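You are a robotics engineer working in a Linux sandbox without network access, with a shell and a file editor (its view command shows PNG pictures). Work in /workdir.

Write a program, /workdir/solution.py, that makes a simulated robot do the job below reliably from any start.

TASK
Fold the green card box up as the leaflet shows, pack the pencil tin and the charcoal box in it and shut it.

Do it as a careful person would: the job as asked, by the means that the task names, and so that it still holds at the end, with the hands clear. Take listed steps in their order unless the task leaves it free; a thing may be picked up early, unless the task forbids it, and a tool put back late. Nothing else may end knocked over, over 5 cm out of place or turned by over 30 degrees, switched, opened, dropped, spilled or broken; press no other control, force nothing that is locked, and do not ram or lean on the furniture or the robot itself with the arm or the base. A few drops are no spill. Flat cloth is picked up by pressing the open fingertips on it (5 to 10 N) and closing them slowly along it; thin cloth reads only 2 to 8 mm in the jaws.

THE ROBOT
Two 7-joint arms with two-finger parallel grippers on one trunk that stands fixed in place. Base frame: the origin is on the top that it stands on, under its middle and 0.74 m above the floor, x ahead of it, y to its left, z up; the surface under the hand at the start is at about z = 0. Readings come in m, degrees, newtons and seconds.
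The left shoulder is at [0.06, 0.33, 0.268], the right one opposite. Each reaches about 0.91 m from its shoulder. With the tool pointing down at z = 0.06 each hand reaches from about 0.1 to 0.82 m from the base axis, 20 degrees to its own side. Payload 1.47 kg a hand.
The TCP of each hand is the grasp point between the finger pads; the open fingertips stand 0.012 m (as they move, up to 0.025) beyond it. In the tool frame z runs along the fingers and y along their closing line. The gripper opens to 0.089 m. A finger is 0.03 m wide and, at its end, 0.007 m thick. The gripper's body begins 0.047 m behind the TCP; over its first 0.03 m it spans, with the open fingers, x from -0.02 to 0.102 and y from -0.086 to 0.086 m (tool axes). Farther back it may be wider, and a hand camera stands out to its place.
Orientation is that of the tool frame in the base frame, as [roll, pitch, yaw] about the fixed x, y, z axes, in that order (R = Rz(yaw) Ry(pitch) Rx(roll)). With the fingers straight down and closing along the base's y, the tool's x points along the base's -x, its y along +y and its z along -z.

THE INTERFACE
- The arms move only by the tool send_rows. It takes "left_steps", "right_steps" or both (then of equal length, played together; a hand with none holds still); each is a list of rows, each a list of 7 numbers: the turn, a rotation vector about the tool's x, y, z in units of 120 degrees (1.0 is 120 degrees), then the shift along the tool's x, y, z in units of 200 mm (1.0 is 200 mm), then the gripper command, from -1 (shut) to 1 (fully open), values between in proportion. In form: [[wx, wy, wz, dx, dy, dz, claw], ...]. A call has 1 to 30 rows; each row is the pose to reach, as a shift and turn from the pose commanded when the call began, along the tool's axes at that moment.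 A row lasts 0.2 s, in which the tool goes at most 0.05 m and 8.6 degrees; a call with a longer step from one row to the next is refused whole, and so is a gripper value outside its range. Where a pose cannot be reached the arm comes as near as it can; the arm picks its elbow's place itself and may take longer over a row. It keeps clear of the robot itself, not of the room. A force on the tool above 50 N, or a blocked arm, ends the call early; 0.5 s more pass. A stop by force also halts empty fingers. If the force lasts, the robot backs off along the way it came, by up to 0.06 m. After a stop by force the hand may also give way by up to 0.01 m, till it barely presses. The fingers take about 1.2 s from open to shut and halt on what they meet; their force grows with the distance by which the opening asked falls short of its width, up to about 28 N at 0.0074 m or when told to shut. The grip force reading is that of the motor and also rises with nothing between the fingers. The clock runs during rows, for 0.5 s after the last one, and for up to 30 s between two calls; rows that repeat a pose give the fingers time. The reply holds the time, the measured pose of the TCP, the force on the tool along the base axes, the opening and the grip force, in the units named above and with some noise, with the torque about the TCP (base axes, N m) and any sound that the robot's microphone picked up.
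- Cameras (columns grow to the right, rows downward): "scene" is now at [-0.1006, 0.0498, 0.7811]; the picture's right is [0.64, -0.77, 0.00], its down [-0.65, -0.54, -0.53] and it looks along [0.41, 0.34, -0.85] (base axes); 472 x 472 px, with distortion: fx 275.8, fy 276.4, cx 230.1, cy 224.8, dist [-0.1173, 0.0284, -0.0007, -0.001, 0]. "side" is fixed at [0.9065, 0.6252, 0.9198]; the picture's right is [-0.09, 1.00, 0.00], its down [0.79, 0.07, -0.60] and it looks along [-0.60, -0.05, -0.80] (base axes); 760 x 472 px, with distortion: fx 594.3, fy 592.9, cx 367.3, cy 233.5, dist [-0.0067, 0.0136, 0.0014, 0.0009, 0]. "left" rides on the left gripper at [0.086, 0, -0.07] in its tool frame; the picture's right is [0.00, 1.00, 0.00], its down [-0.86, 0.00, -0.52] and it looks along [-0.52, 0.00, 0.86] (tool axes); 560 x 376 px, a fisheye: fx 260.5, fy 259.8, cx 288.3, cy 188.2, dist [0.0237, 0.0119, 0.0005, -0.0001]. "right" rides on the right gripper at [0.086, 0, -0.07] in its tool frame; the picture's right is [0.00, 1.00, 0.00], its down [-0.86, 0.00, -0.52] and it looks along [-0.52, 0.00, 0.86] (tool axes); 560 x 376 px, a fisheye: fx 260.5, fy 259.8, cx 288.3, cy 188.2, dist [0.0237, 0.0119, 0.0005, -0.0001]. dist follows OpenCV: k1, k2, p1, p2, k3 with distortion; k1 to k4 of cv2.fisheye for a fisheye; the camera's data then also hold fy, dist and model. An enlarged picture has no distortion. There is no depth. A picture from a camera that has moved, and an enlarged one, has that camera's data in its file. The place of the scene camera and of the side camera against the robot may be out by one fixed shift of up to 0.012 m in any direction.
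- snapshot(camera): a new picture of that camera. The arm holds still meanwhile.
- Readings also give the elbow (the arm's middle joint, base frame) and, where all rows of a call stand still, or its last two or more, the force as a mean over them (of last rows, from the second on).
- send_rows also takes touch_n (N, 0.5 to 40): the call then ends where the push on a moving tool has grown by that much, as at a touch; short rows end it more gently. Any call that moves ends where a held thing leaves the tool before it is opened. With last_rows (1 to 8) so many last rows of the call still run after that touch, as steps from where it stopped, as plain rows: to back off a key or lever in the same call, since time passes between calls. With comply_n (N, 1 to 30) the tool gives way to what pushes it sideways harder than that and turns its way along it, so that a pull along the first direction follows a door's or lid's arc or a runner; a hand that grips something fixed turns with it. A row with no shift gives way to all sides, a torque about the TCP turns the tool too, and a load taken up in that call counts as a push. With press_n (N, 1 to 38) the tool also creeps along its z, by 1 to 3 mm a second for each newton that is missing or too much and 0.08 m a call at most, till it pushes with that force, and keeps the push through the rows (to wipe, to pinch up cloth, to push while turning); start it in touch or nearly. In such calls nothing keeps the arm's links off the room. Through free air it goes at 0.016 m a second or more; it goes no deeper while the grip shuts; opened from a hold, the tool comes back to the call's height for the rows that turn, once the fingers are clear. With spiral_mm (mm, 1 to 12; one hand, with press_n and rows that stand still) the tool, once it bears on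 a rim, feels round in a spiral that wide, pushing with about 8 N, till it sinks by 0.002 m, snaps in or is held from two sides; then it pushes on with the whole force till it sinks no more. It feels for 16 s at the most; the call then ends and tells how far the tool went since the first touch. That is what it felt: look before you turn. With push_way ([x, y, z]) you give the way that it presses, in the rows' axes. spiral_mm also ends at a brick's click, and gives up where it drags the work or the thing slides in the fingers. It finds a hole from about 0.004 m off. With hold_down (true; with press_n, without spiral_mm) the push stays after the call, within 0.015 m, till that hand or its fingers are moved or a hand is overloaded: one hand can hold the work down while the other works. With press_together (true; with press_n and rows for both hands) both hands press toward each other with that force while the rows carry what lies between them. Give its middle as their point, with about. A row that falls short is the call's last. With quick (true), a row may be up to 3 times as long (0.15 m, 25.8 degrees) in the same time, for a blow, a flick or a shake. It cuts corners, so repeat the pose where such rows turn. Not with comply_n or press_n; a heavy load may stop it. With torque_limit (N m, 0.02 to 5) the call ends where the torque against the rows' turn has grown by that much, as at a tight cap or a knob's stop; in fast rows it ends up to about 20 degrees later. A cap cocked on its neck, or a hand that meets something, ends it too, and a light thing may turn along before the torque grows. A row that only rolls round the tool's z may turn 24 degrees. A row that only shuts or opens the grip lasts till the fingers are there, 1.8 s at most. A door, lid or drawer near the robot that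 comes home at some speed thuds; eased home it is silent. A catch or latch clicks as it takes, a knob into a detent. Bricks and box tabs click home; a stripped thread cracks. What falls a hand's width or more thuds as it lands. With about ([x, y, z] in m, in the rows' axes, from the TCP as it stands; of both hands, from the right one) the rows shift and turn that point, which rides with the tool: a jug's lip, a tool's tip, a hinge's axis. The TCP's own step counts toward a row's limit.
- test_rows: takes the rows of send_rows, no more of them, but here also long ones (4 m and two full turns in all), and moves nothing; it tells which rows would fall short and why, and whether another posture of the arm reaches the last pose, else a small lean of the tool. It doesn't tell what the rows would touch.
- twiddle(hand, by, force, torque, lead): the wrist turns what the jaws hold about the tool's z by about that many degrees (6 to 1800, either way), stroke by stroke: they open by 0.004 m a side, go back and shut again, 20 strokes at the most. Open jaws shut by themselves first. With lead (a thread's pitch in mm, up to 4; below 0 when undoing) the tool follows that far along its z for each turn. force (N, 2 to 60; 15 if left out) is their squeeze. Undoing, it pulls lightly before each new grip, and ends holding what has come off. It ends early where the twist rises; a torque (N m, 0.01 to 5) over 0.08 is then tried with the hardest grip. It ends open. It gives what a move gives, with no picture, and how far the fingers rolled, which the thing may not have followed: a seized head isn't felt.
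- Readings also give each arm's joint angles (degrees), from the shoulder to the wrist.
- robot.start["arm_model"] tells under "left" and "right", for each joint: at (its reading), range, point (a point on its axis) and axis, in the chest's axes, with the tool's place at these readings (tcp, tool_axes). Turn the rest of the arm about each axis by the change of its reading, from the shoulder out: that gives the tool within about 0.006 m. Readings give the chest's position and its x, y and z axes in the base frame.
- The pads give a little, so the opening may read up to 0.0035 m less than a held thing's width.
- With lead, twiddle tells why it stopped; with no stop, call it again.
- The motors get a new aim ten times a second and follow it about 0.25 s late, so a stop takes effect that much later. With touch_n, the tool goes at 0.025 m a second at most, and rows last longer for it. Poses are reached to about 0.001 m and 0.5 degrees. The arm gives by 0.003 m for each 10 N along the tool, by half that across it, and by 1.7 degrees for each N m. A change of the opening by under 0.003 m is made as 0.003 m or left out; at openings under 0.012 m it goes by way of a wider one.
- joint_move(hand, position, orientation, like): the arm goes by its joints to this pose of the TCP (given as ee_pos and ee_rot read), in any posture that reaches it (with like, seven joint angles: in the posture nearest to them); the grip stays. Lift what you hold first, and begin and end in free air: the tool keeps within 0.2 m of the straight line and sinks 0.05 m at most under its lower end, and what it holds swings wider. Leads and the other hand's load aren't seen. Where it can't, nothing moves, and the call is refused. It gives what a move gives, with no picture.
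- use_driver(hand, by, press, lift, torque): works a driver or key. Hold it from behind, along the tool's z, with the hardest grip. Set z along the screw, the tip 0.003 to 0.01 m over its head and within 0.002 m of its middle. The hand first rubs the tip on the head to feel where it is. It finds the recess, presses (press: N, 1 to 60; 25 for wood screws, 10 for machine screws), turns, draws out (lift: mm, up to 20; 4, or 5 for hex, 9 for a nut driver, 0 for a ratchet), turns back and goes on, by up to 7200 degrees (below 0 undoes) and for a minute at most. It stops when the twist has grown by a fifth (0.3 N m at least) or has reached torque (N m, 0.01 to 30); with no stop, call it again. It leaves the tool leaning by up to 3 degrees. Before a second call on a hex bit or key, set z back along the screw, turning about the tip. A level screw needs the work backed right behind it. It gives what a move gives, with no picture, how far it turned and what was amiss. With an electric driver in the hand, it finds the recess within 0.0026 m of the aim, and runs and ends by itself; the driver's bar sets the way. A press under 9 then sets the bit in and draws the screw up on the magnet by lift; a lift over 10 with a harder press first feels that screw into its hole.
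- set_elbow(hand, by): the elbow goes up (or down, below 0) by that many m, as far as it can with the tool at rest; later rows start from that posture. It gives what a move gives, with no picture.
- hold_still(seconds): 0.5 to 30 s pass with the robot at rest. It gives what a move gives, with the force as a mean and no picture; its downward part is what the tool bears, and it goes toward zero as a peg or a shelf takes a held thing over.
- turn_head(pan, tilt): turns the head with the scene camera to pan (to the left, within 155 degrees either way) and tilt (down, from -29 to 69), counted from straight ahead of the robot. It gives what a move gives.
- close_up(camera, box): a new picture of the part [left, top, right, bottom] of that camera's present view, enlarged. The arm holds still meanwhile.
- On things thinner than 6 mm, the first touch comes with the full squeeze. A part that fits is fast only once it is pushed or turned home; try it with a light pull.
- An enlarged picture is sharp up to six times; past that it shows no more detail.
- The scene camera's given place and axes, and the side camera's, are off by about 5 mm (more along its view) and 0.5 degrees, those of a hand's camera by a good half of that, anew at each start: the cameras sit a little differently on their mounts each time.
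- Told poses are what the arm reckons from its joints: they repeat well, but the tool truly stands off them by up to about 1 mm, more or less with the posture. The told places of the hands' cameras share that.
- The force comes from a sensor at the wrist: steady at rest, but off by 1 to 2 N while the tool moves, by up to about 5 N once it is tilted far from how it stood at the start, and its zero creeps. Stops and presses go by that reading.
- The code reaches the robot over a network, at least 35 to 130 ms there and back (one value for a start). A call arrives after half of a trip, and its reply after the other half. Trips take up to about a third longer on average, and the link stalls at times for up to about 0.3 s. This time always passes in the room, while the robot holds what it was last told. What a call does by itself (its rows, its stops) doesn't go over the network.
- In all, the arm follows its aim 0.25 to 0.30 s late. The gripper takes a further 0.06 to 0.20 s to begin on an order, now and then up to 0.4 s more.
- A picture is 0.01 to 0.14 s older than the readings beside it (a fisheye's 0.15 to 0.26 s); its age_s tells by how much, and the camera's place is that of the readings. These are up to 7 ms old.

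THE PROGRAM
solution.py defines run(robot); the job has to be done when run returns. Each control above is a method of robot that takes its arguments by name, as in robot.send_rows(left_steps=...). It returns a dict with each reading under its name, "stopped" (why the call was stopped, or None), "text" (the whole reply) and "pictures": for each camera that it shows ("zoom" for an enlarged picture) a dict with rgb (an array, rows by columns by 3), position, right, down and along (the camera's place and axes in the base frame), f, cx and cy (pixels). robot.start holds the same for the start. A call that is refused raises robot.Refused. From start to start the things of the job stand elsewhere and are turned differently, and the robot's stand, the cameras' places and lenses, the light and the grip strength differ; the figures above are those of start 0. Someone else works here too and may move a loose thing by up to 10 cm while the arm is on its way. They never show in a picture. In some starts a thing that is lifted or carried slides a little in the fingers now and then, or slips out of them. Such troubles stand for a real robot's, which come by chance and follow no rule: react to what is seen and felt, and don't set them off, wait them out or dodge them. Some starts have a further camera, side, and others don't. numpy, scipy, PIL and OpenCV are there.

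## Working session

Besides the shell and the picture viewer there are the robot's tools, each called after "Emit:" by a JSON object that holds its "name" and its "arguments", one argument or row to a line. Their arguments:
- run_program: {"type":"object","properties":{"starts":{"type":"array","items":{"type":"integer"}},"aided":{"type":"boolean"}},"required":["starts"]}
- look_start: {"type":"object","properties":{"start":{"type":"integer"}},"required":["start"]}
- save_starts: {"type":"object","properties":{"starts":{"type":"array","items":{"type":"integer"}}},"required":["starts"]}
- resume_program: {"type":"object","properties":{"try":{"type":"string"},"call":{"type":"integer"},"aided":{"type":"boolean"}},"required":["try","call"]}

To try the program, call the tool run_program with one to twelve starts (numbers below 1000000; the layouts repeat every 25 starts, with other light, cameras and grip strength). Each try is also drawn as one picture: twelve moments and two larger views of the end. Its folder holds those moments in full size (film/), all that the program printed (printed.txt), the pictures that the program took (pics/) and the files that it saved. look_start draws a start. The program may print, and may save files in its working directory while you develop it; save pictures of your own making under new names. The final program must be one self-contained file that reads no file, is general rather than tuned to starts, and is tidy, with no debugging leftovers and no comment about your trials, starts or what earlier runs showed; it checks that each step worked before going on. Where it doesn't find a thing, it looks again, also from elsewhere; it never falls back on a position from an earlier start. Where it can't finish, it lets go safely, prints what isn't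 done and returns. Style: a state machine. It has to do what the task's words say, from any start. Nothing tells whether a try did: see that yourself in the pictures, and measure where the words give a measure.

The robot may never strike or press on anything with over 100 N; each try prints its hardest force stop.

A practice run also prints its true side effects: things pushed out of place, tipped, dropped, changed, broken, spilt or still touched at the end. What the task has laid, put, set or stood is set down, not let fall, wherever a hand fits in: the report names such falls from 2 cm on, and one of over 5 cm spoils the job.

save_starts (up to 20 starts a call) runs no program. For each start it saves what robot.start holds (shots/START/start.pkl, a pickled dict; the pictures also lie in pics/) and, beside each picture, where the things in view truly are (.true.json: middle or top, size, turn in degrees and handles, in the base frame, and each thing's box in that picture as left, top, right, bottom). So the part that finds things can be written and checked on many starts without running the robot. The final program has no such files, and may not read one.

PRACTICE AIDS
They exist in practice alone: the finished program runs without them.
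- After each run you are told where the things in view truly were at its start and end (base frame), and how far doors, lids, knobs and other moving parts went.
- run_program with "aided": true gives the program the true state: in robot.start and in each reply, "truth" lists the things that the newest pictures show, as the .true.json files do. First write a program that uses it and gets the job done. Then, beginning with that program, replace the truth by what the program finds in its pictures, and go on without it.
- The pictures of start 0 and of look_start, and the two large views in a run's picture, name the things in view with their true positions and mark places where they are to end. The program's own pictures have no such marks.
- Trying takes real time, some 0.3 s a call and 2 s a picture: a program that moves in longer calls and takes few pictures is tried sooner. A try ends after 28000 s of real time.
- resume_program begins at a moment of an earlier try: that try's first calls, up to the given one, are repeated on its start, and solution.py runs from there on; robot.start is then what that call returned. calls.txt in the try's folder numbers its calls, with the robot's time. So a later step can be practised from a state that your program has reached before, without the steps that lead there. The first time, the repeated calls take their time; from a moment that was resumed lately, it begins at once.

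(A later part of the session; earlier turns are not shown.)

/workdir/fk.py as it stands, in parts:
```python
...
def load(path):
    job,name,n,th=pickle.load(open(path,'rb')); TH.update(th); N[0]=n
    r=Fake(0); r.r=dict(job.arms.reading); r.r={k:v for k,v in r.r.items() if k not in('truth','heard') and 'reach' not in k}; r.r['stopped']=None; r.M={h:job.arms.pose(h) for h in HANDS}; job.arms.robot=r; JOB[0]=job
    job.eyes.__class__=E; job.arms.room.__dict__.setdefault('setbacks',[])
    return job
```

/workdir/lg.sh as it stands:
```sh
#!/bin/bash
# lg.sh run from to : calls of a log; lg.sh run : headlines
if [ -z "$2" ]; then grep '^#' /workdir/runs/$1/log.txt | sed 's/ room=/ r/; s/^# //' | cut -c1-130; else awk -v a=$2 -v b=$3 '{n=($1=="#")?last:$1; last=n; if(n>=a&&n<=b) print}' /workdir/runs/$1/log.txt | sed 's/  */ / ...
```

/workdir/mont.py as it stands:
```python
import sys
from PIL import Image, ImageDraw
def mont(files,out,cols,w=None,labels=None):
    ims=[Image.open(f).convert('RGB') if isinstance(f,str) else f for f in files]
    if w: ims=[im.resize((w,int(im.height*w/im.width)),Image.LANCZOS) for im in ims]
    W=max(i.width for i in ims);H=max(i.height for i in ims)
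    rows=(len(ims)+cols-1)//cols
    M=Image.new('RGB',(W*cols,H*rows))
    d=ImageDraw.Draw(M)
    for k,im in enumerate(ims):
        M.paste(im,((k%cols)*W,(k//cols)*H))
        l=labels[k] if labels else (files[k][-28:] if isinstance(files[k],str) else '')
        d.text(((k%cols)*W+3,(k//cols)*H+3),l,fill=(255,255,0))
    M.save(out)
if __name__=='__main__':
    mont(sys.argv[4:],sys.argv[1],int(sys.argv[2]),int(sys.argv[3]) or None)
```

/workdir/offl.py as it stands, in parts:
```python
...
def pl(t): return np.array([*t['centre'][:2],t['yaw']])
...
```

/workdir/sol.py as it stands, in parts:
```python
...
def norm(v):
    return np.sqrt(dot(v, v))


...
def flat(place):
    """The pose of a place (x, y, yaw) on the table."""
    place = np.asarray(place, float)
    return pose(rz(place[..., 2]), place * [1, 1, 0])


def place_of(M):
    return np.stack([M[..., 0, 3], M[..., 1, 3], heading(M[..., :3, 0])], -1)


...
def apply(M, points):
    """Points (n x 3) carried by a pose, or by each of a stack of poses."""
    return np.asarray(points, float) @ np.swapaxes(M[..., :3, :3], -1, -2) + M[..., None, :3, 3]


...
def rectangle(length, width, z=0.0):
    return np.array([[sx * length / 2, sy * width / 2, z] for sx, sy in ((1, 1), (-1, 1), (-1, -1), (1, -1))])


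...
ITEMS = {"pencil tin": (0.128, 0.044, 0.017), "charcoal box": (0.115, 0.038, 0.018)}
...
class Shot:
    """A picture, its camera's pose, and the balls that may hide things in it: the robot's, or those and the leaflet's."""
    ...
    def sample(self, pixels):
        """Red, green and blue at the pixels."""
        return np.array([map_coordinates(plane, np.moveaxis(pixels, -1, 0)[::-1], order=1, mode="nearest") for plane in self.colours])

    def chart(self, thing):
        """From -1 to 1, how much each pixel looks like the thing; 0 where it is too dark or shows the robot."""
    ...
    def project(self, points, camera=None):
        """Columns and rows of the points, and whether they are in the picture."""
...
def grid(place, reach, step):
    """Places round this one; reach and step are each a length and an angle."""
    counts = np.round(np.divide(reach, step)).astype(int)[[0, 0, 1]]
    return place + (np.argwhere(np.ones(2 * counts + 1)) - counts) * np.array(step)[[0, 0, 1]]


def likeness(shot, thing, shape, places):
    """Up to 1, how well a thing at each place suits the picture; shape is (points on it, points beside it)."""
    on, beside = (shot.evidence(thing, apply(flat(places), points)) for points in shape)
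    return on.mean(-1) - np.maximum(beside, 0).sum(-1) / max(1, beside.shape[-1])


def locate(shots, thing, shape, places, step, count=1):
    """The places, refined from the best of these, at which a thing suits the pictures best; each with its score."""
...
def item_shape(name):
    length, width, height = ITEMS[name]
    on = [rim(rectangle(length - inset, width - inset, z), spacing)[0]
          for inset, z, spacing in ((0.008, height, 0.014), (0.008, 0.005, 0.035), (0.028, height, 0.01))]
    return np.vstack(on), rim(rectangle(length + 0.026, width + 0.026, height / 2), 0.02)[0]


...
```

```bash
cd /workdir; ls runs/088_start205/pics | head -20; head -20 runs/088_start205/log.txt | cut -c1-140; python mont.py /tmp/a.png 4 400 $(ls runs/088_start205/pics/*.png | head -8)
```

```text
000_left.json
000_left.png
000_right.json
000_right.png
000_scene.json
000_scene.png
000_side.json
000_side.png
003_left.json
003_left.png
004_right.json
004_right.png
005_scene.json
005_scene.png
007_scene.json
007_scene.png
009_scene.json
009_scene.png
011_scene.json
011_scene.png
  1 t=1 send survey:2107 
  2 t=2 send survey:2107 
  3 t=2 snap survey<survey:1462 
  4 t=2 snap survey<survey:1462 
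  5 t=2 snap survey<survey:1462 
  6 t=4 turn survey<survey:1471 
  7 t=4 snap survey<survey:1472 
  8 t=7 turn survey<survey:1471 
  9 t=7 snap survey<survey:1472 
  10 t=11 turn survey<survey:1471 
  11 t=11 snap survey<survey:1472 
  12 t=15 turn survey<survey:1471 
  13 t=15 snap survey<survey:1472 
# TROUBLE at 13 in survey: the table and the leaflet are not to be seen
  14 t=18 send let_go<recover:2264 
  15 t=18 send let_go<recover:2264 
  16 t=19 send survey:2107 
  17 t=20 send survey:2107 
  18 t=20 snap survey<survey:1462 
  19 t=20 snap survey<survey:1462 
```

View /tmp/a.png

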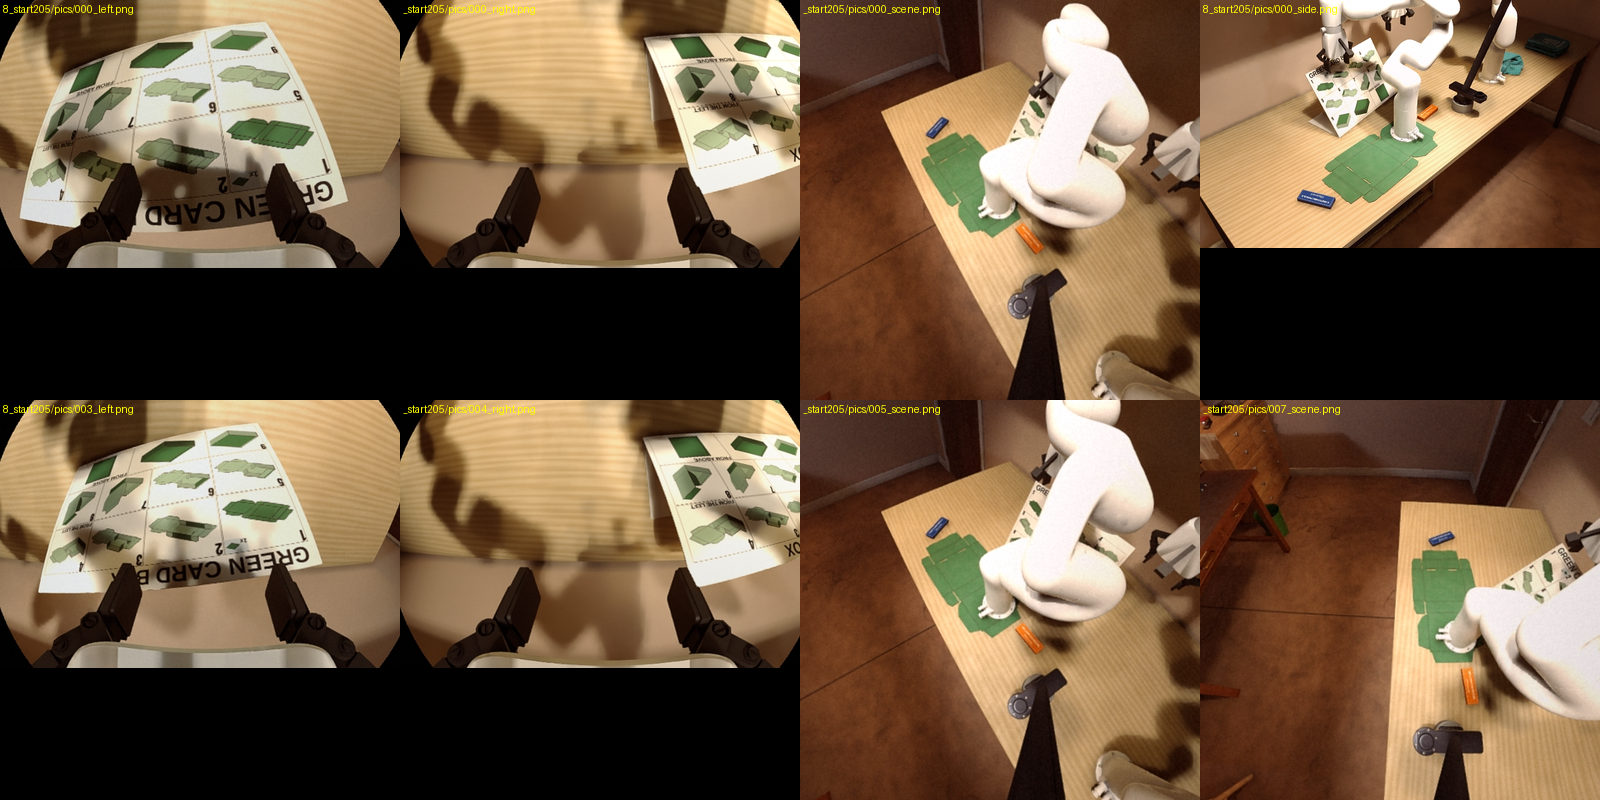

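```bash
cd /workdir && cat src/50_shot.py; cat v_sur.py; cat offl.py
```

```text
# ---------------------------------------------------------------------------------- pictures

HAND_CAMERA = pose(np.array([[0, 1, 0], [-0.856, 0, -0.517], [-0.517, 0, 0.856]]).T, (0.086, 0, -0.07))

WOOD = np.array([1.19, 1, 0.72])
# How much a colour looks like each thing's: above 0 it does. red and blue are ratios to green.
LOOKS = {
    "card": lambda red, blue, green: np.minimum(0.88 + 9 / green - red, 0.85 - blue) / 0.09,
    "pencil tin": lambda red, blue, green: np.minimum(blue + 0.3 * red - 1.29, np.minimum(red - 0.5, 1.4 - red)) / 0.12,
    "charcoal box": lambda red, blue, green: np.minimum((red - 1.08 - 48 / (green + 16)) / 0.12, (0.72 - blue) / 0.08),
    "leaflet": lambda red, blue, green: np.minimum(np.minimum(blue - 0.5 * red - 0.24, red - 0.85) / 0.05, (green - 70) / 30),
    "table": lambda red, blue, green: (1.43 - red) / 0.14,
    "bare wood": lambda red, blue, green: np.minimum(1.5 - red, red - 1) / 0.08,
    "anything": lambda red, blue, green: green,
}


def fixed_balls():
    """Balls that cover the mast, the arms' columns and their base plates."""
    parts = MAST + PLUGS + list(COLUMN.values())
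    balls = np.array([(*centre, radius) for a, b, radius in parts for centre in np.linspace(a, b, int(norm(np.subtract(b, a)) / radius) + 2)])
    return balls[balls[:, 2] < 0.66, :3], balls[balls[:, 2] < 0.66, 3]


def joined(*sets):
    return np.vstack([balls[0] for balls in sets]), np.concatenate([balls[1] for balls in sets])


def hidden(eye, points, balls):
    """Whether a ball stands between the eye and each point. Balls at the eye itself don't count."""
    centres, radii = balls[0] - eye, balls[1]
    far = norm(centres) > np.maximum(radii + 0.005, 0.055)
    rays = points - eye
    along = np.clip(unit(rays) @ centres[far].T, 0, norm(rays)[..., None])
    return (dot(centres, centres)[far] - 2 * along * (unit(rays) @ centres[far].T) + along ** 2 < radii[far] ** 2).any(-1)


def balanced(rgb):
    """The picture without its colour cast, as told by the well-lit wood of the table."""
    ratios, gain = (rgb / rgb[..., 1:2])[(rgb[..., 1] > 110) & (rgb[..., 0] < 250)][::4], np.ones(3)
    for _ in range(3):
        wood = ratios[(abs(ratios * gain - WOOD) < (0.16, 1, 0.12)).all(-1) & (ratios @ (gain * [1, 0, -1]) > 0.3)]
        gain = WOOD / np.median(wood, 0) if len(wood) > 500 else gain
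    return rgb * np.float32(gain)


class Shot:
    """A picture, its camera's pose, and the balls that may hide things in it: the robot's, or those and the leaflet's."""

    def __init__(self, picture, robot, hand=None):
        self.picture, self.robot, self.balls, self.hand = picture, robot, robot, hand
        axes = Rotation.from_matrix(np.array([picture["right"], picture["down"], picture["along"]]).T).as_matrix()
        self.told = self.camera = pose(axes, picture["position"])
        self.colours = np.moveaxis(balanced(cv2.GaussianBlur(picture["rgb"].astype(np.float32), (0, 0), 0.7) + 6), -1, 0)
        self.charts = {}

    def sample(self, pixels):
        """Red, green and blue at the pixels."""
        return np.array([map_coordinates(plane, np.moveaxis(pixels, -1, 0)[::-1], order=1, mode="nearest") for plane in self.colours])

    def chart(self, thing):
        """From -1 to 1, how much each pixel looks like the thing; 0 where it is too dark or shows the robot."""
        if thing not in self.charts:
            red, green, blue = self.colours
            chart = np.clip(LOOKS[thing](red / green, blue / green, green), -1, 1) * np.clip(self.colours.max(0) / 15 - 1, 0, 1)
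            if thing in ITEMS and self.hand:
                chart = cv2.morphologyEx(chart, cv2.MORPH_CLOSE, np.ones((13, 13)))
            (centres, radii), turns = self.robot if thing == "leaflet" else self.balls, np.arange(0, 360, 20)[:, None]
            for ray, radius in zip(centres - self.camera[:3, 3], radii):
                if norm(ray) > max(radius + 0.005, 0.055) and dot(unit(ray), self.camera[:3, 2]) > 0.3:
                    across = unit(np.cross(ray, UP + 0.01))
                    ring = ray + (cos(turns) * across + sin(turns) * np.cross(unit(ray), across)) * radius / np.sqrt(1 - radius ** 2 / dot(ray, ray))
                    cv2.fillConvexPoly(chart, cv2.convexHull(self.project(ring + self.camera[:3, 3])[0].astype(np.int32)), 0)
            self.charts[thing] = chart
        return self.charts[thing]

    def evidence(self, thing, points):
        """The same for points in the room; 0 where they are out of the picture."""
        pixels, seen = self.project(points)
        column, row = np.moveaxis(np.round(pixels * seen[..., None]).astype(int), -1, 0)
        return self.chart(thing)[row, column] * seen

    def project(self, points, camera=None):
        """Columns and rows of the points, and whether they are in the picture."""
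        picture, k = self.picture, self.picture.get("dist")
        x, y, z = coordinates(np.linalg.inv(self.camera if camera is None else camera), points)
        off_axis = np.arctan2(np.hypot(x, y), z)
        if picture.get("model") == "fisheye":
            scale = off_axis * np.polyval([*k[::-1], 1], off_axis ** 2) / (np.hypot(x, y) + 1e-12)
            u, v, inside = x * scale, y * scale, off_axis < 1.1
        else:
            u, v, inside = x / np.maximum(z, 0.01), y / np.maximum(z, 0.01), off_axis < 0.93
            if k is not None:
                r2 = np.minimum(u * u + v * v, 2)
                scale = np.polyval([k[4], k[1], k[0], 1], r2)
                u, v = (u * scale + 2 * k[2] * u * v + k[3] * (r2 + 2 * u * u), v * scale + k[2] * (r2 + 2 * v * v) + 2 * k[3] * u * v)
        pixels = np.stack([picture["f"] * u + picture["cx"], picture.get("fy", picture["f"]) * v + picture["cy"]], -1)
        return pixels, inside & ((pixels > 2) & (pixels < np.array(picture["rgb"].shape[1::-1]) - 3)).all(-1)


def grid(place, reach, step):
    """Places round this one; reach and step are each a length and an angle."""
    counts = np.round(np.divide(reach, step)).astype(int)[[0, 0, 1]]
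    return place + (np.argwhere(np.ones(2 * counts + 1)) - counts) * np.array(step)[[0, 0, 1]]


def likeness(shot, thing, shape, places):
    """Up to 1, how well a thing at each place suits the picture; shape is (points on it, points beside it)."""
    on, beside = (shot.evidence(thing, apply(flat(places), points)) for points in shape)
    return on.mean(-1) - np.maximum(beside, 0).sum(-1) / max(1, beside.shape[-1])


def locate(shots, thing, shape, places, step, count=1):
    """The places, refined from the best of these, at which a thing suits the pictures best; each with its score."""
    def scores(part):
        return sum(likeness(shot, thing, shape, part) for shot in shots)

    found, rough = [], in_parts(scores, places, 300)
    for _ in range(count):
        best = places[np.argmax(rough)]
        rough[(norm((places - best) * [1, 1, 0]) < 3 * step[0]) & (abs(wrap(places[:, 2] - best[2])) < 3 * step[1])] = -np.inf
        for scale in (0.5, 0.25, 0.12):
            around = grid(best, np.multiply(step, 2 * scale), np.multiply(step, scale))
            fine = scores(around)
            best = around[fine >= fine.max() - 1e-6].mean(0)
        found.append((best, fine.max()))
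    return sorted(found, key=lambda entry: -entry[1])

"""offline check of the survey's first part on the saved starts"""
from offl import *
import sol
class Stop(Exception): pass
for s in map(int,sys.argv[1:]) if sys.argv[1:] else ALL:
    st_=pickle.load(open(f'/workdir/shots/{s}/start.pkl','rb')); room,th=world(s); turns=[]
    class R:
        start=st_; Refused=Stop
        def snapshot(self,camera): return st_
        def turn_head(self,**k): turns.append(1); return st_
    a=Arms(R()); e=Eyes(a); sc=[]
    def stop(**k): raise Stop
    e.look_at_box=stop; loc=locate
    def spy(*x,**k):
        r=loc(*x,**k)
        if len(r) in(1,3) and r[0][1]>.3: sc.append(x[1][0]+f'{r[0][1]:.2f}')
        return r
    sol.locate=spy; t=time.time()
    try: e.survey()
    except Stop: pass
    except Failed as f: print(s,f,sc); continue
    def err(p,q,m=360): d=p-q; return f"({d[0]*1000:.0f},{d[1]*1000:.0f},{(d[2]+m/2)%m-m/2:.0f})"
    T=a.room.table@np.linalg.inv(room.table); y=[round(1000*(coordinates(a.room.table,SHOULDER[h])[1])) for h in HANDS]
    print(s,f'{time.time()-t:.0f}s',len(turns),'table',y,round(heading(np.linalg.inv(a.room.table)[:3,0])),'leaf',err(place_of(a.room.leaflet),pl(th['leaflet'])),'box',err(e.place,pl(th['green card box'])),*[err(e.items[n],pl(th[n]),180) if n in e.items else '-' for n in ITEMS],*sc)
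import sys,glob,time,pickle; sys.path.insert(0,'/workdir')
from sol import *
from geo import truth
np.set_printoptions(precision=3,suppress=True,linewidth=200)
ALL=sorted(int(p.split('/')[-2]) for p in glob.glob('/workdir/shots/*/start.pkl'))
def pl(t): return np.array([*t['centre'][:2],t['yaw']])
def nominal_table(s):
    if s%25 in(1,4,5): return flat((-0.12,0,-90))
    return flat((0.06,0.33,-135))@shift(0,-0.088)
def nominal_room(s,th,st):
    tb=nominal_table(s); L=flat(pl(th['leaflet']))
    P=[apply(L,rectangle(.42,.193)),apply(flat(pl(th['green card box'])),rectangle(.27,.37))]
    P+=[apply(flat(pl(th[n])),rectangle(*ITEMS[n][:2])) for n in ITEMS]+[SHOULDER[h]+rectangle(.12,.12) for h in HANDS]
    r=Room(tb,.75,L); r.covers(np.vstack(P)); return r
def world(s):
    th=truth(s); return nominal_room(s,th,None),th
def st(p): d=p[:2]-[0.06,0.33]; return f"(s{(d[0]+d[1])*70.7:.0f} t{(d[0]-d[1])*70.7:.0f} {p[2]:.0f})"
def th_of(s):
    th=truth(s)
    for o in ALL:
        if o%25==s%25: th={**truth(o),**th}
    return th
def world(s):
    th=th_of(s); return nominal_room(s,th,None),th
```

Emit:
{"name": "save_starts", "arguments": {
  "starts": [205,230,255,280,204,229,254,201,226]
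}}

```text
shots/205: start.pkl, pics/000_scene.true.json, pics/000_right.true.json, pics/000_left.true.json, pics/000_side.true.json
shots/230: start.pkl, pics/000_scene.true.json, pics/000_right.true.json, pics/000_left.true.json, pics/000_side.true.json
shots/255: start.pkl, pics/000_scene.true.json, pics/000_right.true.json, pics/000_left.true.json, pics/000_side.true.json
shots/280: start.pkl, pics/000_scene.true.json, pics/000_right.true.json, pics/000_left.true.json, pics/000_side.true.json
shots/204: start.pkl, pics/000_scene.true.json, pics/000_right.true.json, pics/000_left.true.json, pics/000_side.true.json
shots/229: start.pkl, pics/000_scene.true.json, pics/000_right.true.json, pics/000_left.true.json, pics/000_side.true.json
shots/254: start.pkl, pics/000_scene.true.json, pics/000_right.true.json, pics/000_left.true.json, pics/000_side.true.json
shots/201: start.pkl, pics/000_scene.true.json, pics/000_right.true.json, pics/000_left.true.json, pics/000_side.true.json
shots/226: start.pkl, pics/000_scene.true.json, pics/000_right.true.json, pics/000_left.true.json, pics/000_side.true.json
```

```bash
cd /workdir && for s in 209 210 216 221 214; do echo == $s; ./lg.sh 088_start$s | grep -v '^OK' | sed -n '/back wall/,$p' | cut -c1-120; done
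```

```text
== 209
525 t=921 shift_box  [back wall] v0 by right r17 at (480,542,147.0) -> (406,488,147.0)
540 t=946 crease  [back wall] v0 by right r17 at (404,487,146.8)
567 t=1003 pack  [pencil tin] v0 by left r24 at (404,487,147.3)
586 t=1036 pack  [charcoal box] v0 by left r24 at (405,485,146.9)
TROUBLE at 599 in pack: the charcoal box has been moved
614 t=1082 pack  [charcoal box] v0 by left r24 at (403,487,146.9)
TROUBLE at 624 in pack: the fingers don't hold the charcoal box
633 t=1116 pack  [charcoal box] v0 by left r24 at (403,486,146.9)
TROUBLE at 647 in pack: the charcoal box has been moved
662 t=1160 pack  [charcoal box] v0 by left r24 at (403,487,147.1)
TROUBLE at 672 in pack: the right arm was stopped: stopped in row 9 (left hand): the arm was blocked (arm near the other
682 t=1191 pack  [charcoal box] v0 by left r24 at (402,486,147.2)
TROUBLE at 712 in pack: the right arm finds no clear way
719 t=1262 pack  [charcoal box] v0 by left r19 at (402,487,147.2)
741 t=1299 pack  [charcoal box] v0 by left r19 at (402,487,147.2)
787 t=1382 crease  [lid] v0 by right r12 at (406,486,147.9)
END missing [] t=1479 calls=839 wall=1726 cpu=199 leaflet (0,0,0.0)
== 210
337 t=576 shift_box  [back wall] v0 by right r23 at (469,539,168.7) -> (389,485,176.2)
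354 t=608 crease  [back wall] v0 by right r22 at (387,483,176.2)
TROUBLE at 411 in crease: the right arm finds no clear way
417 t=684 crease  [back wall] v0 by right r12 at (388,483,176.3)
TROUBLE at 472 in crease: the right arm finds no clear way
478 t=757 shift_box  [back wall] v0 by right r24 at (388,483,176.3) -> (382,543,178.5)
491 t=779 crease  [back wall] v0 by right r24 at (382,544,178.4)
517 t=831 pack  [pencil tin] v0 by left r24 at (381,544,178.1)
537 t=865 pack  [charcoal box] v0 by left r24 at (378,543,178.7)
TROUBLE at 547 in pack: the charcoal box has been moved
560 t=922 pack  [charcoal box] v0 by left r24 at (382,544,178.3)
TROUBLE at 589 in pack: the right arm finds no clear way
594 t=1010 pack  [charcoal box] v0 by left r19 at (381,542,179.2)
TROUBLE at 620 in pack: the right arm finds no clear way
625 t=1129 pack  [charcoal box] v0 by left r14 at (382,542,178.6)
641 t=1158 pack  [charcoal box] v0 by left r14 at (382,542,178.6)
681 t=1238 shift_box  [lid] v0 by right r24 at (378,544,178.8) -> (358,484,178.8)
693 t=1260 crease  [lid] v0 by right r24 at (355,483,178.5)
END missing [] t=1313 calls=721 wall=1806 cpu=308 leaflet (0,0,0.0)
== 216
442 t=779 shift_box  [back wall] v0 by right r13 at (537,536,132.4) -> (417,556,147.4)
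461 t=817 crease  [back wall] v0 by right r14 at (417,556,147.0)
489 t=878 pack  [pencil tin] v0 by left r24 at (416,557,146.7)
530 t=950 pack  [charcoal box] v0 by left r24 at (417,558,147.2)
TROUBLE at 540 in pack: the charcoal box has been moved
555 t=985 pack  [charcoal box] v0 by left r24 at (417,558,147.1)
577 t=1021 pack  [charcoal box] v0 by left r24 at (417,558,147.1)
TROUBLE at 583 in pack: the charcoal box has been moved
587 t=1031 pack  [charcoal box] v0 by left r24 at (415,562,147.9)
TROUBLE at 596 in pack: the charcoal box has been moved
607 t=1057 pack  [charcoal box] v0 by left r24 at (417,558,147.2)
TROUBLE at 622 in pack: the charcoal box has been moved
626 t=1079 pack  [charcoal box] v0 by left r24 at (414,562,148.6)
TROUBLE at 635 in pack: the charcoal box has been moved
647 t=1105 pack  [charcoal box] v0 by left r24 at (417,559,147.1)
TROUBLE at 659 in pack: the charcoal box has been moved
673 t=1141 pack  [charcoal box] v0 by left r24 at (416,558,147.2)
TROUBLE at 694 in pack: the charcoal box has been moved
706 t=1186 pack  [charcoal box] v0 by left r24 at (417,558,147.1)
TROUBLE at 723 in pack: the charcoal box has been moved
734 t=1223 pack  [charcoal box] v0 by left r24 at (417,558,147.3)
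767 t=1278 shift_box  [lid] v0 by right r24 at (415,559,147.8) -> (375,479,147.8)
800 t=1342 crease  [lid] v0 by right r24 at (375,479,147.7)
END missing [] t=1410 calls=841 wall=1622 cpu=155 leaflet (0,0,0.0)
== 221
452 t=782 crease  [back wall] v0 by right r21 at (550,458,136.7)
483 t=850 pack  [pencil tin] v0 by left r22 at (549,459,136.4)
TROUBLE at 501 in pack: the fingers came down on the pencil tin
512 t=895 pack  [pencil tin] v0 by left r20 at (551,457,136.1)
TROUBLE at 520 in pack: the pencil tin has been moved
530 t=920 pack  [pencil tin] v0 by left r21 at (550,459,136.6)
TROUBLE at 543 in pack: the left arm was stopped: stopped in row 3 (left hand): the held thing left the tool; the comman
556 t=958 pack  [pencil tin] v0 by left r21 at (550,459,136.9)
585 t=1012 pack  [charcoal box] v0 by left r17 at (553,455,136.2)
610 t=1058 pack  [charcoal box] v0 by left r17 at (553,455,136.2)
649 t=1132 shift_box  [lid] v0 by right r24 at (552,456,136.9) -> (492,416,136.9)
660 t=1149 crease  [lid] v0 by right r24 at (490,415,136.2)
END missing [] t=1201 calls=686 wall=1475 cpu=120 leaflet (0,0,0.0)
== 214
699 t=1217 shift_box  [back wall] v0 by left r24 at (498,556,135.7) -> (278,396,13.4)
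711 t=1262 crease  [back wall] v0 by left r21 at (281,398,13.2)
745 t=1327 pack  [pencil tin] v0 by left r20 at (282,397,13.1)
775 t=1399 pack  [charcoal box] v0 by left r24 at (280,398,12.9)
TROUBLE at 780 in pack: the charcoal box has been moved
790 t=1414 pack  [charcoal box] v0 by left r24 at (281,399,13.1)
TROUBLE at 796 in pack: the charcoal box has been moved
809 t=1435 pack  [charcoal box] v0 by left r24 at (281,398,13.0)
831 t=1470 shift_box  [lid] v0 by left r23 at (281,398,13.1) -> (215,444,15.4)
841 t=1486 crease  [lid] v0 by left r24 at (214,445,15.5)
END missing [] t=1553 calls=880 wall=1857 cpu=263 leaflet (0,0,0.0)
```

```bash
cd /workdir && ./lg.sh 088_start216 530 735 130 | grep -E 'item|TROUBLE|ERR.*c\(|^# [0-9]' | head -50; echo; ./lg.sh 088_start209 586 720 130 | grep -E 'item|TROUBLE|ERR.*c\(|^# [0-9]|pick' | head -50
```

```text
# 530 t=950 pack [charcoal box] v0 by left room=24 at (417,558,147.2)
 540 item c (71,200,-0.8) ERR (5,-3,0.2) z=9 tilt=0
# TROUBLE at 540 in pack: the charcoal box has been moved
 554 ERR (-1,-1,-0.1) L+5 c(5,-3,0.2)
# 555 t=985 pack [charcoal box] v0 by left room=24 at (417,558,147.1)
 566 item c (74,197,-0.8) ERR (2,-1,0.2) z=9 tilt=0
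# 577 t=1021 pack [charcoal box] v0 by left room=24 at (417,558,147.1)
 580 item c none
 580 item c none
 583 t=1029 snap view<find_item:1453 
 583 item c (193,57,119.2) ERR (-3,-1,0.2) z=9 tilt=0
# TROUBLE at 583 in pack: the charcoal box has been moved
# 587 t=1031 pack [charcoal box] v0 by left room=24 at (415,562,147.9)
 591 item c none
 591 item c none
 596 t=1045 snap view<find_item:1453 
 596 item c (192,59,119.1) ERR (-0,-1,0.1) z=9 tilt=0
# TROUBLE at 596 in pack: the charcoal box has been moved
# 607 t=1057 pack [charcoal box] v0 by left room=24 at (417,558,147.2)
 617 item c none
 617 item c none
 622 t=1077 snap view<find_item:1453 
 622 item c (193,57,120.0) ERR (-3,-1,1.0) z=9 tilt=0
# TROUBLE at 622 in pack: the charcoal box has been moved
# 626 t=1079 pack [charcoal box] v0 by left room=24 at (414,562,148.6)
 631 item c none
 631 item c none
 635 t=1092 snap view<find_item:1453 
 635 item c (192,59,119.7) ERR (-1,-1,0.7) z=9 tilt=0
# TROUBLE at 635 in pack: the charcoal box has been moved
# 647 t=1105 pack [charcoal box] v0 by left room=24 at (417,559,147.1)
 656 item c none
 656 item c none
 659 t=1124 snap view<find_item:1453 
 659 item c (192,59,119.3) ERR (-1,-1,0.3) z=9 tilt=0
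# TROUBLE at 659 in pack: the charcoal box has been moved
# 673 t=1141 pack [charcoal box] v0 by left room=24 at (416,558,147.2)
 682 item c none
 682 item c none
 688 t=1162 snap view<find_item:1453 
 688 item c none
 690 t=1165 snap view<find_item:1453 
 690 item c none
 694 t=1172 snap view<find_item:1453 
 694 item c (190,62,116.4) ERR (3,-1,-2.6) z=9 tilt=0
# TROUBLE at 694 in pack: the charcoal box has been moved
# 706 t=1186 pack [charcoal box] v0 by left room=24 at (417,558,147.1)
 719 item c none
 719 item c none
 723 t=1210 snap view<find_item:1453 

# 586 t=1036 pack [charcoal box] v0 by left room=24 at (405,485,146.9)
 595 t=1057 snap pick<pack:2004 
 595 item c none
 595 item c none
 599 t=1063 snap view<find_item:1453 
 599 item c (39,144,141.1) ERR (1,-3,0.1) z=9 tilt=0
# TROUBLE at 599 in pack: the charcoal box has been moved
# 614 t=1082 pack [charcoal box] v0 by left room=24 at (403,487,146.9)
 621 t=1095 snap pick<pack:2004 
 621 item c (52,131,141.1) ERR (19,-5,0.1) z=9 tilt=0
 622 t=1096 pick<pack:2012 l tip=[79.9 491.7 70.] F=[-0.5 0.8 0.7] w=61.5 
 623 t=1099 pick<pack:2013 l tip=[79.4 491.7 9.9] F=[-0.2 0.2 0.4] w=61.5 
 624 t=1103 pick<pack:2015 l tip=[79.8 491.7 6.] F=[-0.2 0.3 0.6] w=0.0 
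# TROUBLE at 624 in pack: the fingers don't hold the charcoal box
 632 ERR (0,1,-0.1) F-4 c(54,-43,1.1)
# 633 t=1116 pack [charcoal box] v0 by left room=24 at (403,486,146.9)
 641 t=1130 snap pick<pack:2004 
 641 item c none
 641 item c none
 647 t=1142 snap view<find_item:1453 
 647 item c (42,197,138.9) ERR (4,2,-1.1) z=9 tilt=0
# TROUBLE at 647 in pack: the charcoal box has been moved
# 662 t=1160 pack [charcoal box] v0 by left room=24 at (403,487,147.1)
# TROUBLE at 672 in pack: the right arm was stopped: stopped in row 9 (left hand): the arm was blocked (arm near the other arm); t
# 682 t=1191 pack [charcoal box] v0 by left room=24 at (402,486,147.2)
# TROUBLE at 712 in pack: the right arm finds no clear way
# 719 t=1262 pack [charcoal box] v0 by left room=19 at (402,487,147.2)
```

```bash
cd /workdir && ls runs/088_start216/pics | awk -F_ '$1>=536 && $1<=760' | grep -v json | grep -v scene | tr '\n' ' '; R=runs/088_start216/pics; Q=runs/088_start209/pics; python mont.py /tmp/a.png 3 520 $R/580_left.png $R/583_*t.png $R/591_left.png $R/617_left.png $Q/595_left.png $Q/621_left.png
```

```text
538_left.png 555_left.png 558_left.png 561_left.png 565_left.png 568_left.png 574_left.png 585_left.png 599_left.png 611_left.png 625_left.png 628_left.png 631_left.png 636_left.png 641_left.png 651_left.png 662_left.png 667_left.png 670_left.png 676_left.png 680_left.png 683_left.png 691_left.png 701_left.png 704_left.png 717_left.png 727_left.png 733_left.png 735_right.png 739_left.png 742_left.png 750_left.png Traceback (most recent call last):
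  File "/workdir/mont.py", line 16, in <module>
    mont(sys.argv[4:],sys.argv[1],int(sys.argv[2]),int(sys.argv[3]) or None)
    ~~~~^^^^^^^^^^^^^^^^^^^^^^^^^^^^^^^^^^^^^^^^^^^^^^^^^^^^^^^^^^^^^^^^^^^^
  File "/workdir/mont.py", line 4, in mont
    ims=[Image.open(f).convert('RGB') if isinstance(f,str) else f for f in files]
         ~~~~~~~~~~^^^
    fp = builtins.open(filename, "rb")
FileNotFoundError: [Errno 2] No such file or directory: 'runs/088_start216/pics/580_left.png'
```

View /tmp/a.png

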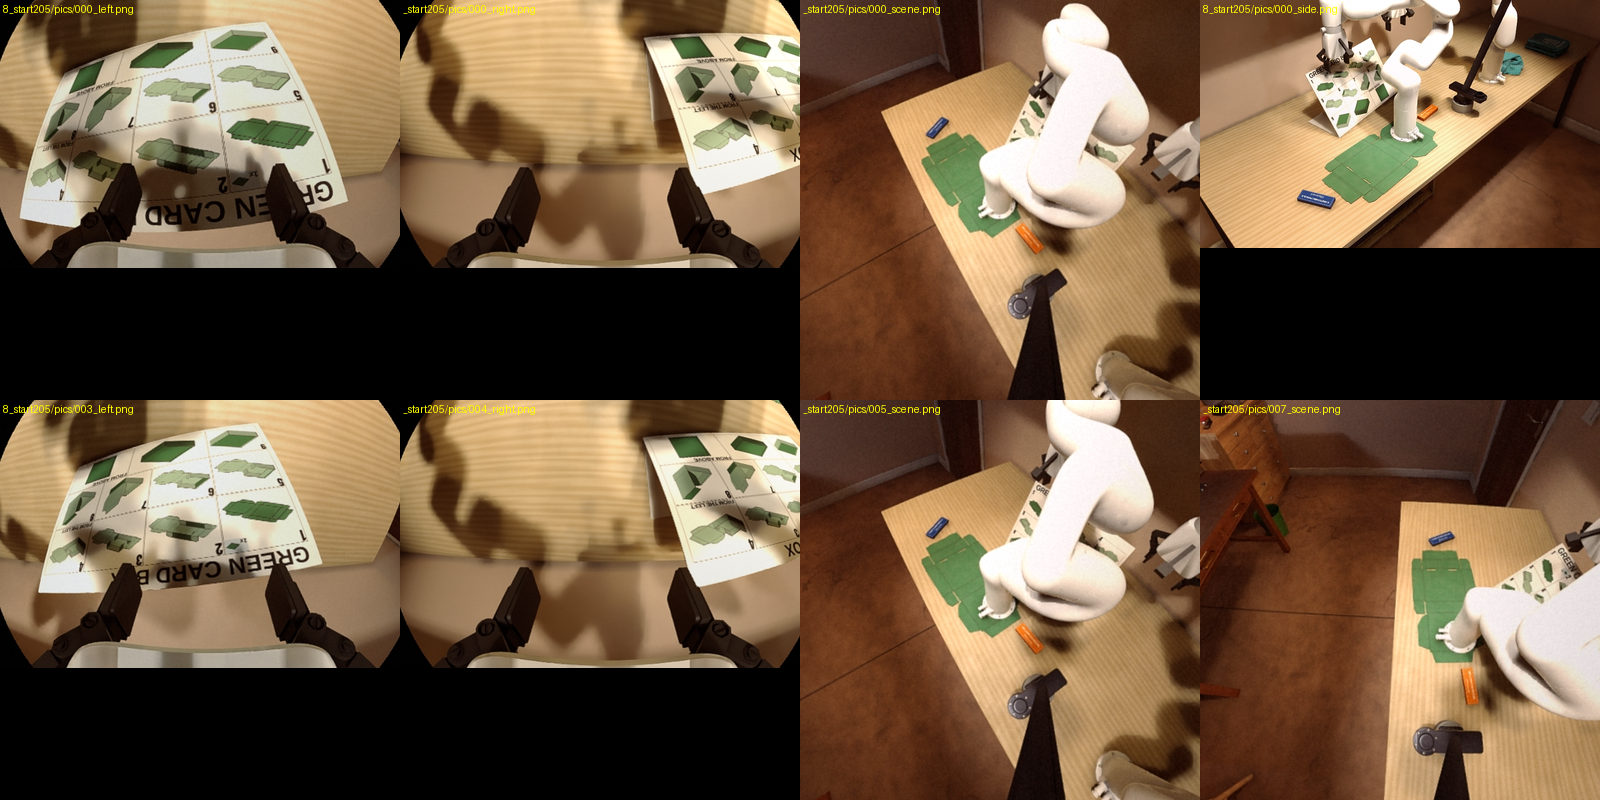

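```bash
cd /workdir && cat > v_it4.py <<'E'
"""v_it4.py itm.pkl... : first shot of each, with the true outline, and its chart"""
import sys,pickle; sys.path.insert(0,'/workdir')
from offl import *; from PIL import Image; from mont import mont
def shot_of(e):
    n,pic,balls,hand,cam=e; s=Shot(pic,balls,hand); s.camera=cam; return s
if __name__=='__main__':
  ims=[]
  for f in sys.argv[1:]:
    d=pickle.load(open(f,'rb')); s=shot_of(d['shots'][0]); name=d['name']; t=pl(d['truth'][name]); rgb=s.picture['rgb'].copy()
    px=s.project(apply(flat(t),rectangle(*ITEMS[name])))[0]; cv2.polylines(rgb,[px.astype(np.int32)],True,(255,0,255),1)
    P=s.project(apply(flat(t),item_shape(name)[0]))[0]; c=s.sample(P)
    print(f[-22:],'score',likeness(s,name,item_shape(name),t[None]).round(2),'rgb',np.median(c,1).round(),'r,b',np.percentile(c[0]/c[1],[20,50,80]).round(2),np.percentile(c[2]/c[1],[20,50,80]).round(2))
    ims+=[Image.fromarray(rgb),Image.fromarray(np.uint8(127+127*s.chart(name))).convert('RGB')]
  mont(ims,'/tmp/a.png',4,400)
E
python v_it4.py runs/088_start216/itm_{580,591,617}.pkl runs/088_start209/itm_{595,621,641}.pkl
```

```text
8_start216/itm_580.pkl score [-0.02] rgb [264. 211. 149.] r,b [1.07 1.25 1.85] [0.5  0.74 0.81]
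8_start216/itm_591.pkl score [-0.17] rgb [265. 216. 167.] r,b [1.08 1.22 1.48] [0.57 0.77 0.82]
8_start216/itm_617.pkl score [-0.03] rgb [265. 213. 153.] r,b [1.08 1.25 1.79] [0.48 0.74 0.81]
8_start209/itm_595.pkl score [0.14] rgb [258. 200. 107.] r,b [1.   1.29 1.66] [0.32 0.54 0.82]
8_start209/itm_621.pkl score [0.57] rgb [257. 166.  73.] r,b [1.17 1.54 1.75] [0.27 0.46 0.72]
8_start209/itm_641.pkl score [0.22] rgb [258. 204. 133.] r,b [1.06 1.26 1.43] [0.51 0.65 0.78]
```

View /tmp/a.png

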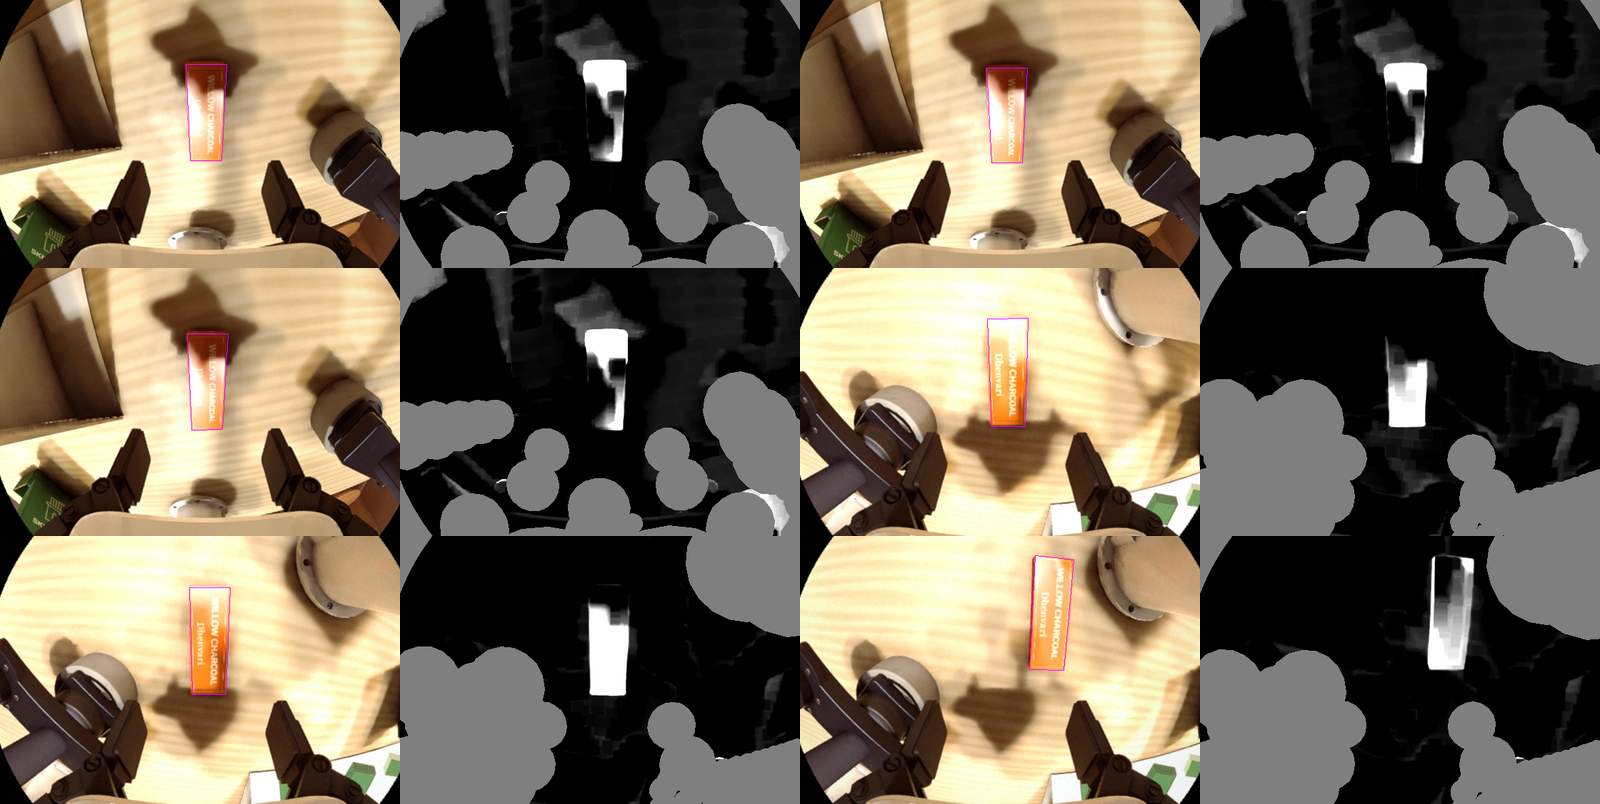

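```bash
cd /workdir && export OMP_NUM_THREADS=1 OPENBLAS_NUM_THREADS=1; cat > v_it5.py <<'E'
"""all saved close item shots: score and error, with glare weights"""
from v_it4 import *
import sol
files=sorted(glob.glob('runs/08[28]_*/itm_*.pkl')+glob.glob('runs/077_*/itm_*.pkl'))
_chart=Shot.chart; W=[1.0]
def chart(self,thing):
    c=_chart(self,thing)
    if W[0]<1:
        sat=cv2.GaussianBlur(self.picture['rgb'].max(-1).astype(np.float32),(0,0),0.7)>248
        c=np.where(sat&(c<0),c*W[0],c)
    return c
Shot.chart=chart
R=[]
for f in files:
    d=pickle.load(open(f,'rb')); name=d['name']
    if name not in d['truth']: continue
    s=shot_of(d['shots'][-1]); t=pl(d['truth'][name]); eye=s.camera[:3,3]
    if norm(t[:2]-eye[:2])>1.5*eye[2] or not s.project(t[None]*[1,1,0])[1].all() or not s.hand: continue
    row=[]
    for w in (1,0.25,0.0):
        W[0]=w; s.charts={}; s.charts[name]=s.chart(name); s.chart=lambda th,s=s: s.charts[th]
        p,sc=locate([s],name,item_shape(name),grid(t+[.004,-.003,4],(0.14,90),(0.02,30)),(0.02,30),3)[0]; del s.chart
        e=place_of(np.linalg.inv(flat(t))@flat(p)); e[2]=(e[2]+90)%180-90; row+=[sc,e[0]*1000,e[1]*1000,e[2]]
    R.append(row)
    if row[0]<.55 or abs(row[9])>7 or abs(row[10])>4: print(f[5:],name[0],np.round(row,1).tolist())
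R=np.array(R); print(len(R)); 
for k in range(3): print((R[:,4*k]<.52).sum(),(abs(R[:,4*k+1])>8).sum(),(abs(R[:,4*k+2])>4).sum(),np.median(abs(R[:,4*k+1:4*k+4]),0))
E
python v_it5.py 2>&1 | cut -c1-170 | tail -50
```

```text
077_start119/itm_090.pkl p [0.5, -1.2, -0.1, 0.4, 0.5, -1.2, -0.1, 0.4, 0.5, -1.2, -0.1, 0.4]
077_start119/itm_538.pkl c [0.9, -0.5, -4.3, 0.4, 0.9, -0.5, -4.3, 0.4, 0.9, -0.8, -4.3, 0.4]
077_start124/itm_628.pkl c [0.3, -2.8, -2.6, 0.4, 0.4, 3.9, -2.2, 0.4, 0.4, 4.2, -2.2, 0.4]
077_start126/itm_010.pkl p [0.5, 5.2, -2.1, 0.1, 0.5, 5.2, -2.1, 0.1, 0.5, 5.2, -2.1, 0.1]
077_start143/itm_590.pkl p [0.0, -154.9, -41.0, -89.5, 0.0, -154.9, -41.0, -89.5, 0.0, -154.9, -41.0, -89.5]
077_start143/itm_593.pkl p [0.3, 1.3, 3.0, -3.5, 0.3, 1.3, 3.0, -3.5, 0.3, 1.3, 3.0, -3.5]
082_start130/itm_020.pkl c [0.9, -4.0, 4.4, 0.1, 1.0, -4.0, 4.4, 0.1, 1.0, -4.0, 4.4, 0.1]
082_start145/itm_017.pkl c [0.7, -5.9, -3.5, 0.4, 0.8, -8.0, -4.3, 3.7, 0.8, -8.0, -4.3, 3.7]
082_start156/itm_636.pkl c [0.3, 74.8, 20.7, 33.7, 0.4, 11.0, 6.3, 0.1, 0.5, 11.7, 3.0, -3.5]
082_start156/itm_639.pkl c [0.0, 42.5, -192.7, -86.0, 0.2, 37.0, -35.3, 86.2, 0.2, 37.0, -35.3, 86.2]
088_start201/itm_780.pkl p [0.9, -1.1, -0.4, 0.1, 0.8, -9.0, -1.3, 0.1, 0.8, -13.9, -0.3, -3.5]
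088_start201/itm_813.pkl p [0.9, -3.5, 0.1, 0.1, 0.9, -3.5, 0.1, 0.1, 0.8, -9.0, -1.3, 0.4]
088_start201/itm_829.pkl p [0.8, 7.7, 3.7, 0.1, 0.8, 7.7, 3.7, 0.1, 0.8, 7.7, 3.7, 0.1]
088_start201/itm_835.pkl c [0.7, -0.9, -5.9, 0.4, 0.7, -0.9, -5.9, 0.4, 0.7, -0.7, -5.8, 0.4]
088_start209/itm_595.pkl c [0.3, 8.1, -3.7, 4.0, 0.4, 3.3, -1.5, 4.0, 0.5, 3.0, -1.5, 4.0]
088_start209/itm_641.pkl c [0.4, 2.7, -4.8, 0.4, 0.5, 2.7, -4.8, 0.4, 0.5, 2.7, -4.8, 0.4]
088_start209/itm_786.pkl c [1.0, 2.2, -5.0, 0.4, 1.0, 2.2, -5.0, 0.4, 1.0, 2.2, -5.0, 0.4]
088_start216/itm_233.pkl p [0.6, 2.3, -1.1, 0.4, 0.5, 12.8, -1.4, 0.4, 0.6, 17.5, -0.4, 0.4]
088_start216/itm_494.pkl p [0.7, 14.4, 1.2, 0.1, 0.7, 14.4, 1.2, 0.1, 0.7, 14.4, 1.2, 0.1]
088_start216/itm_580.pkl c [0.0, -158.1, 29.9, -84.7, 0.3, -2.2, 2.2, 0.1, 0.4, -6.7, -0.9, 0.1]
088_start216/itm_591.pkl c [0.0, -160.0, 30.7, -85.1, 0.2, -7.6, 2.4, 0.1, 0.3, -2.2, 2.2, 0.1]
088_start216/itm_617.pkl c [0.1, -4.2, 3.5, 0.1, 0.3, -6.7, -0.9, 0.1, 0.4, -6.7, -0.9, 0.1]
088_start216/itm_631.pkl c [0.0, -161.3, 29.7, -84.8, 0.0, -161.3, 29.7, -84.8, 0.0, -161.3, 29.7, -84.8]
088_start216/itm_656.pkl c [0.0, -160.0, 30.6, -84.9, 0.2, -7.6, 2.4, 0.1, 0.3, -6.7, -0.9, -3.5]
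088_start216/itm_682.pkl c [0.0, -159.8, 30.3, -85.6, 0.2, -4.6, -2.0, 0.1, 0.3, -4.6, -2.0, 0.1]
088_start216/itm_688.pkl c [0.5, 1.1, -2.2, 0.4, 0.5, 1.1, -2.2, 0.4, 0.5, 1.1, -2.2, 0.4]
088_start216/itm_719.pkl c [0.2, -6.5, 4.8, 15.1, 0.4, -3.1, 0.1, 4.0, 0.5, 0.1, 1.1, -3.2]
088_start216/itm_723.pkl c [0.9, -0.2, -4.5, -11.0, 0.9, -0.2, -4.5, -11.0, 0.9, -0.2, -4.5, -11.0]
088_start222/itm_512.pkl c [0.6, -8.5, 1.9, 2.6, 0.6, -8.5, 1.9, 2.6, 0.6, -8.5, 1.9, 2.6]
088_start222/itm_527.pkl c [0.4, -0.2, 1.1, -3.5, 0.5, 2.7, 2.9, 0.1, 0.5, 0.3, 3.4, 0.1]
088_start222/itm_553.pkl c [0.3, 5.0, 2.4, 0.1, 0.5, 5.0, 2.4, 0.1, 0.5, 5.0, 2.4, 0.1]
088_start224/itm_076.pkl p [0.6, 3.6, 1.6, 0.4, 0.6, 3.6, 1.6, 0.4, 0.6, 38.9, 3.6, 3.7]
088_start224/itm_609.pkl p [0.8, 9.5, 2.3, 0.1, 0.8, 9.5, 2.3, 0.1, 0.8, 9.5, 2.3, 0.1]
180
19 13 16 [2.058 1.511 0.4  ]
19 10 11 [2.106 1.506 0.3  ]
14 12 10 [2.088 1.488 0.4  ]
```

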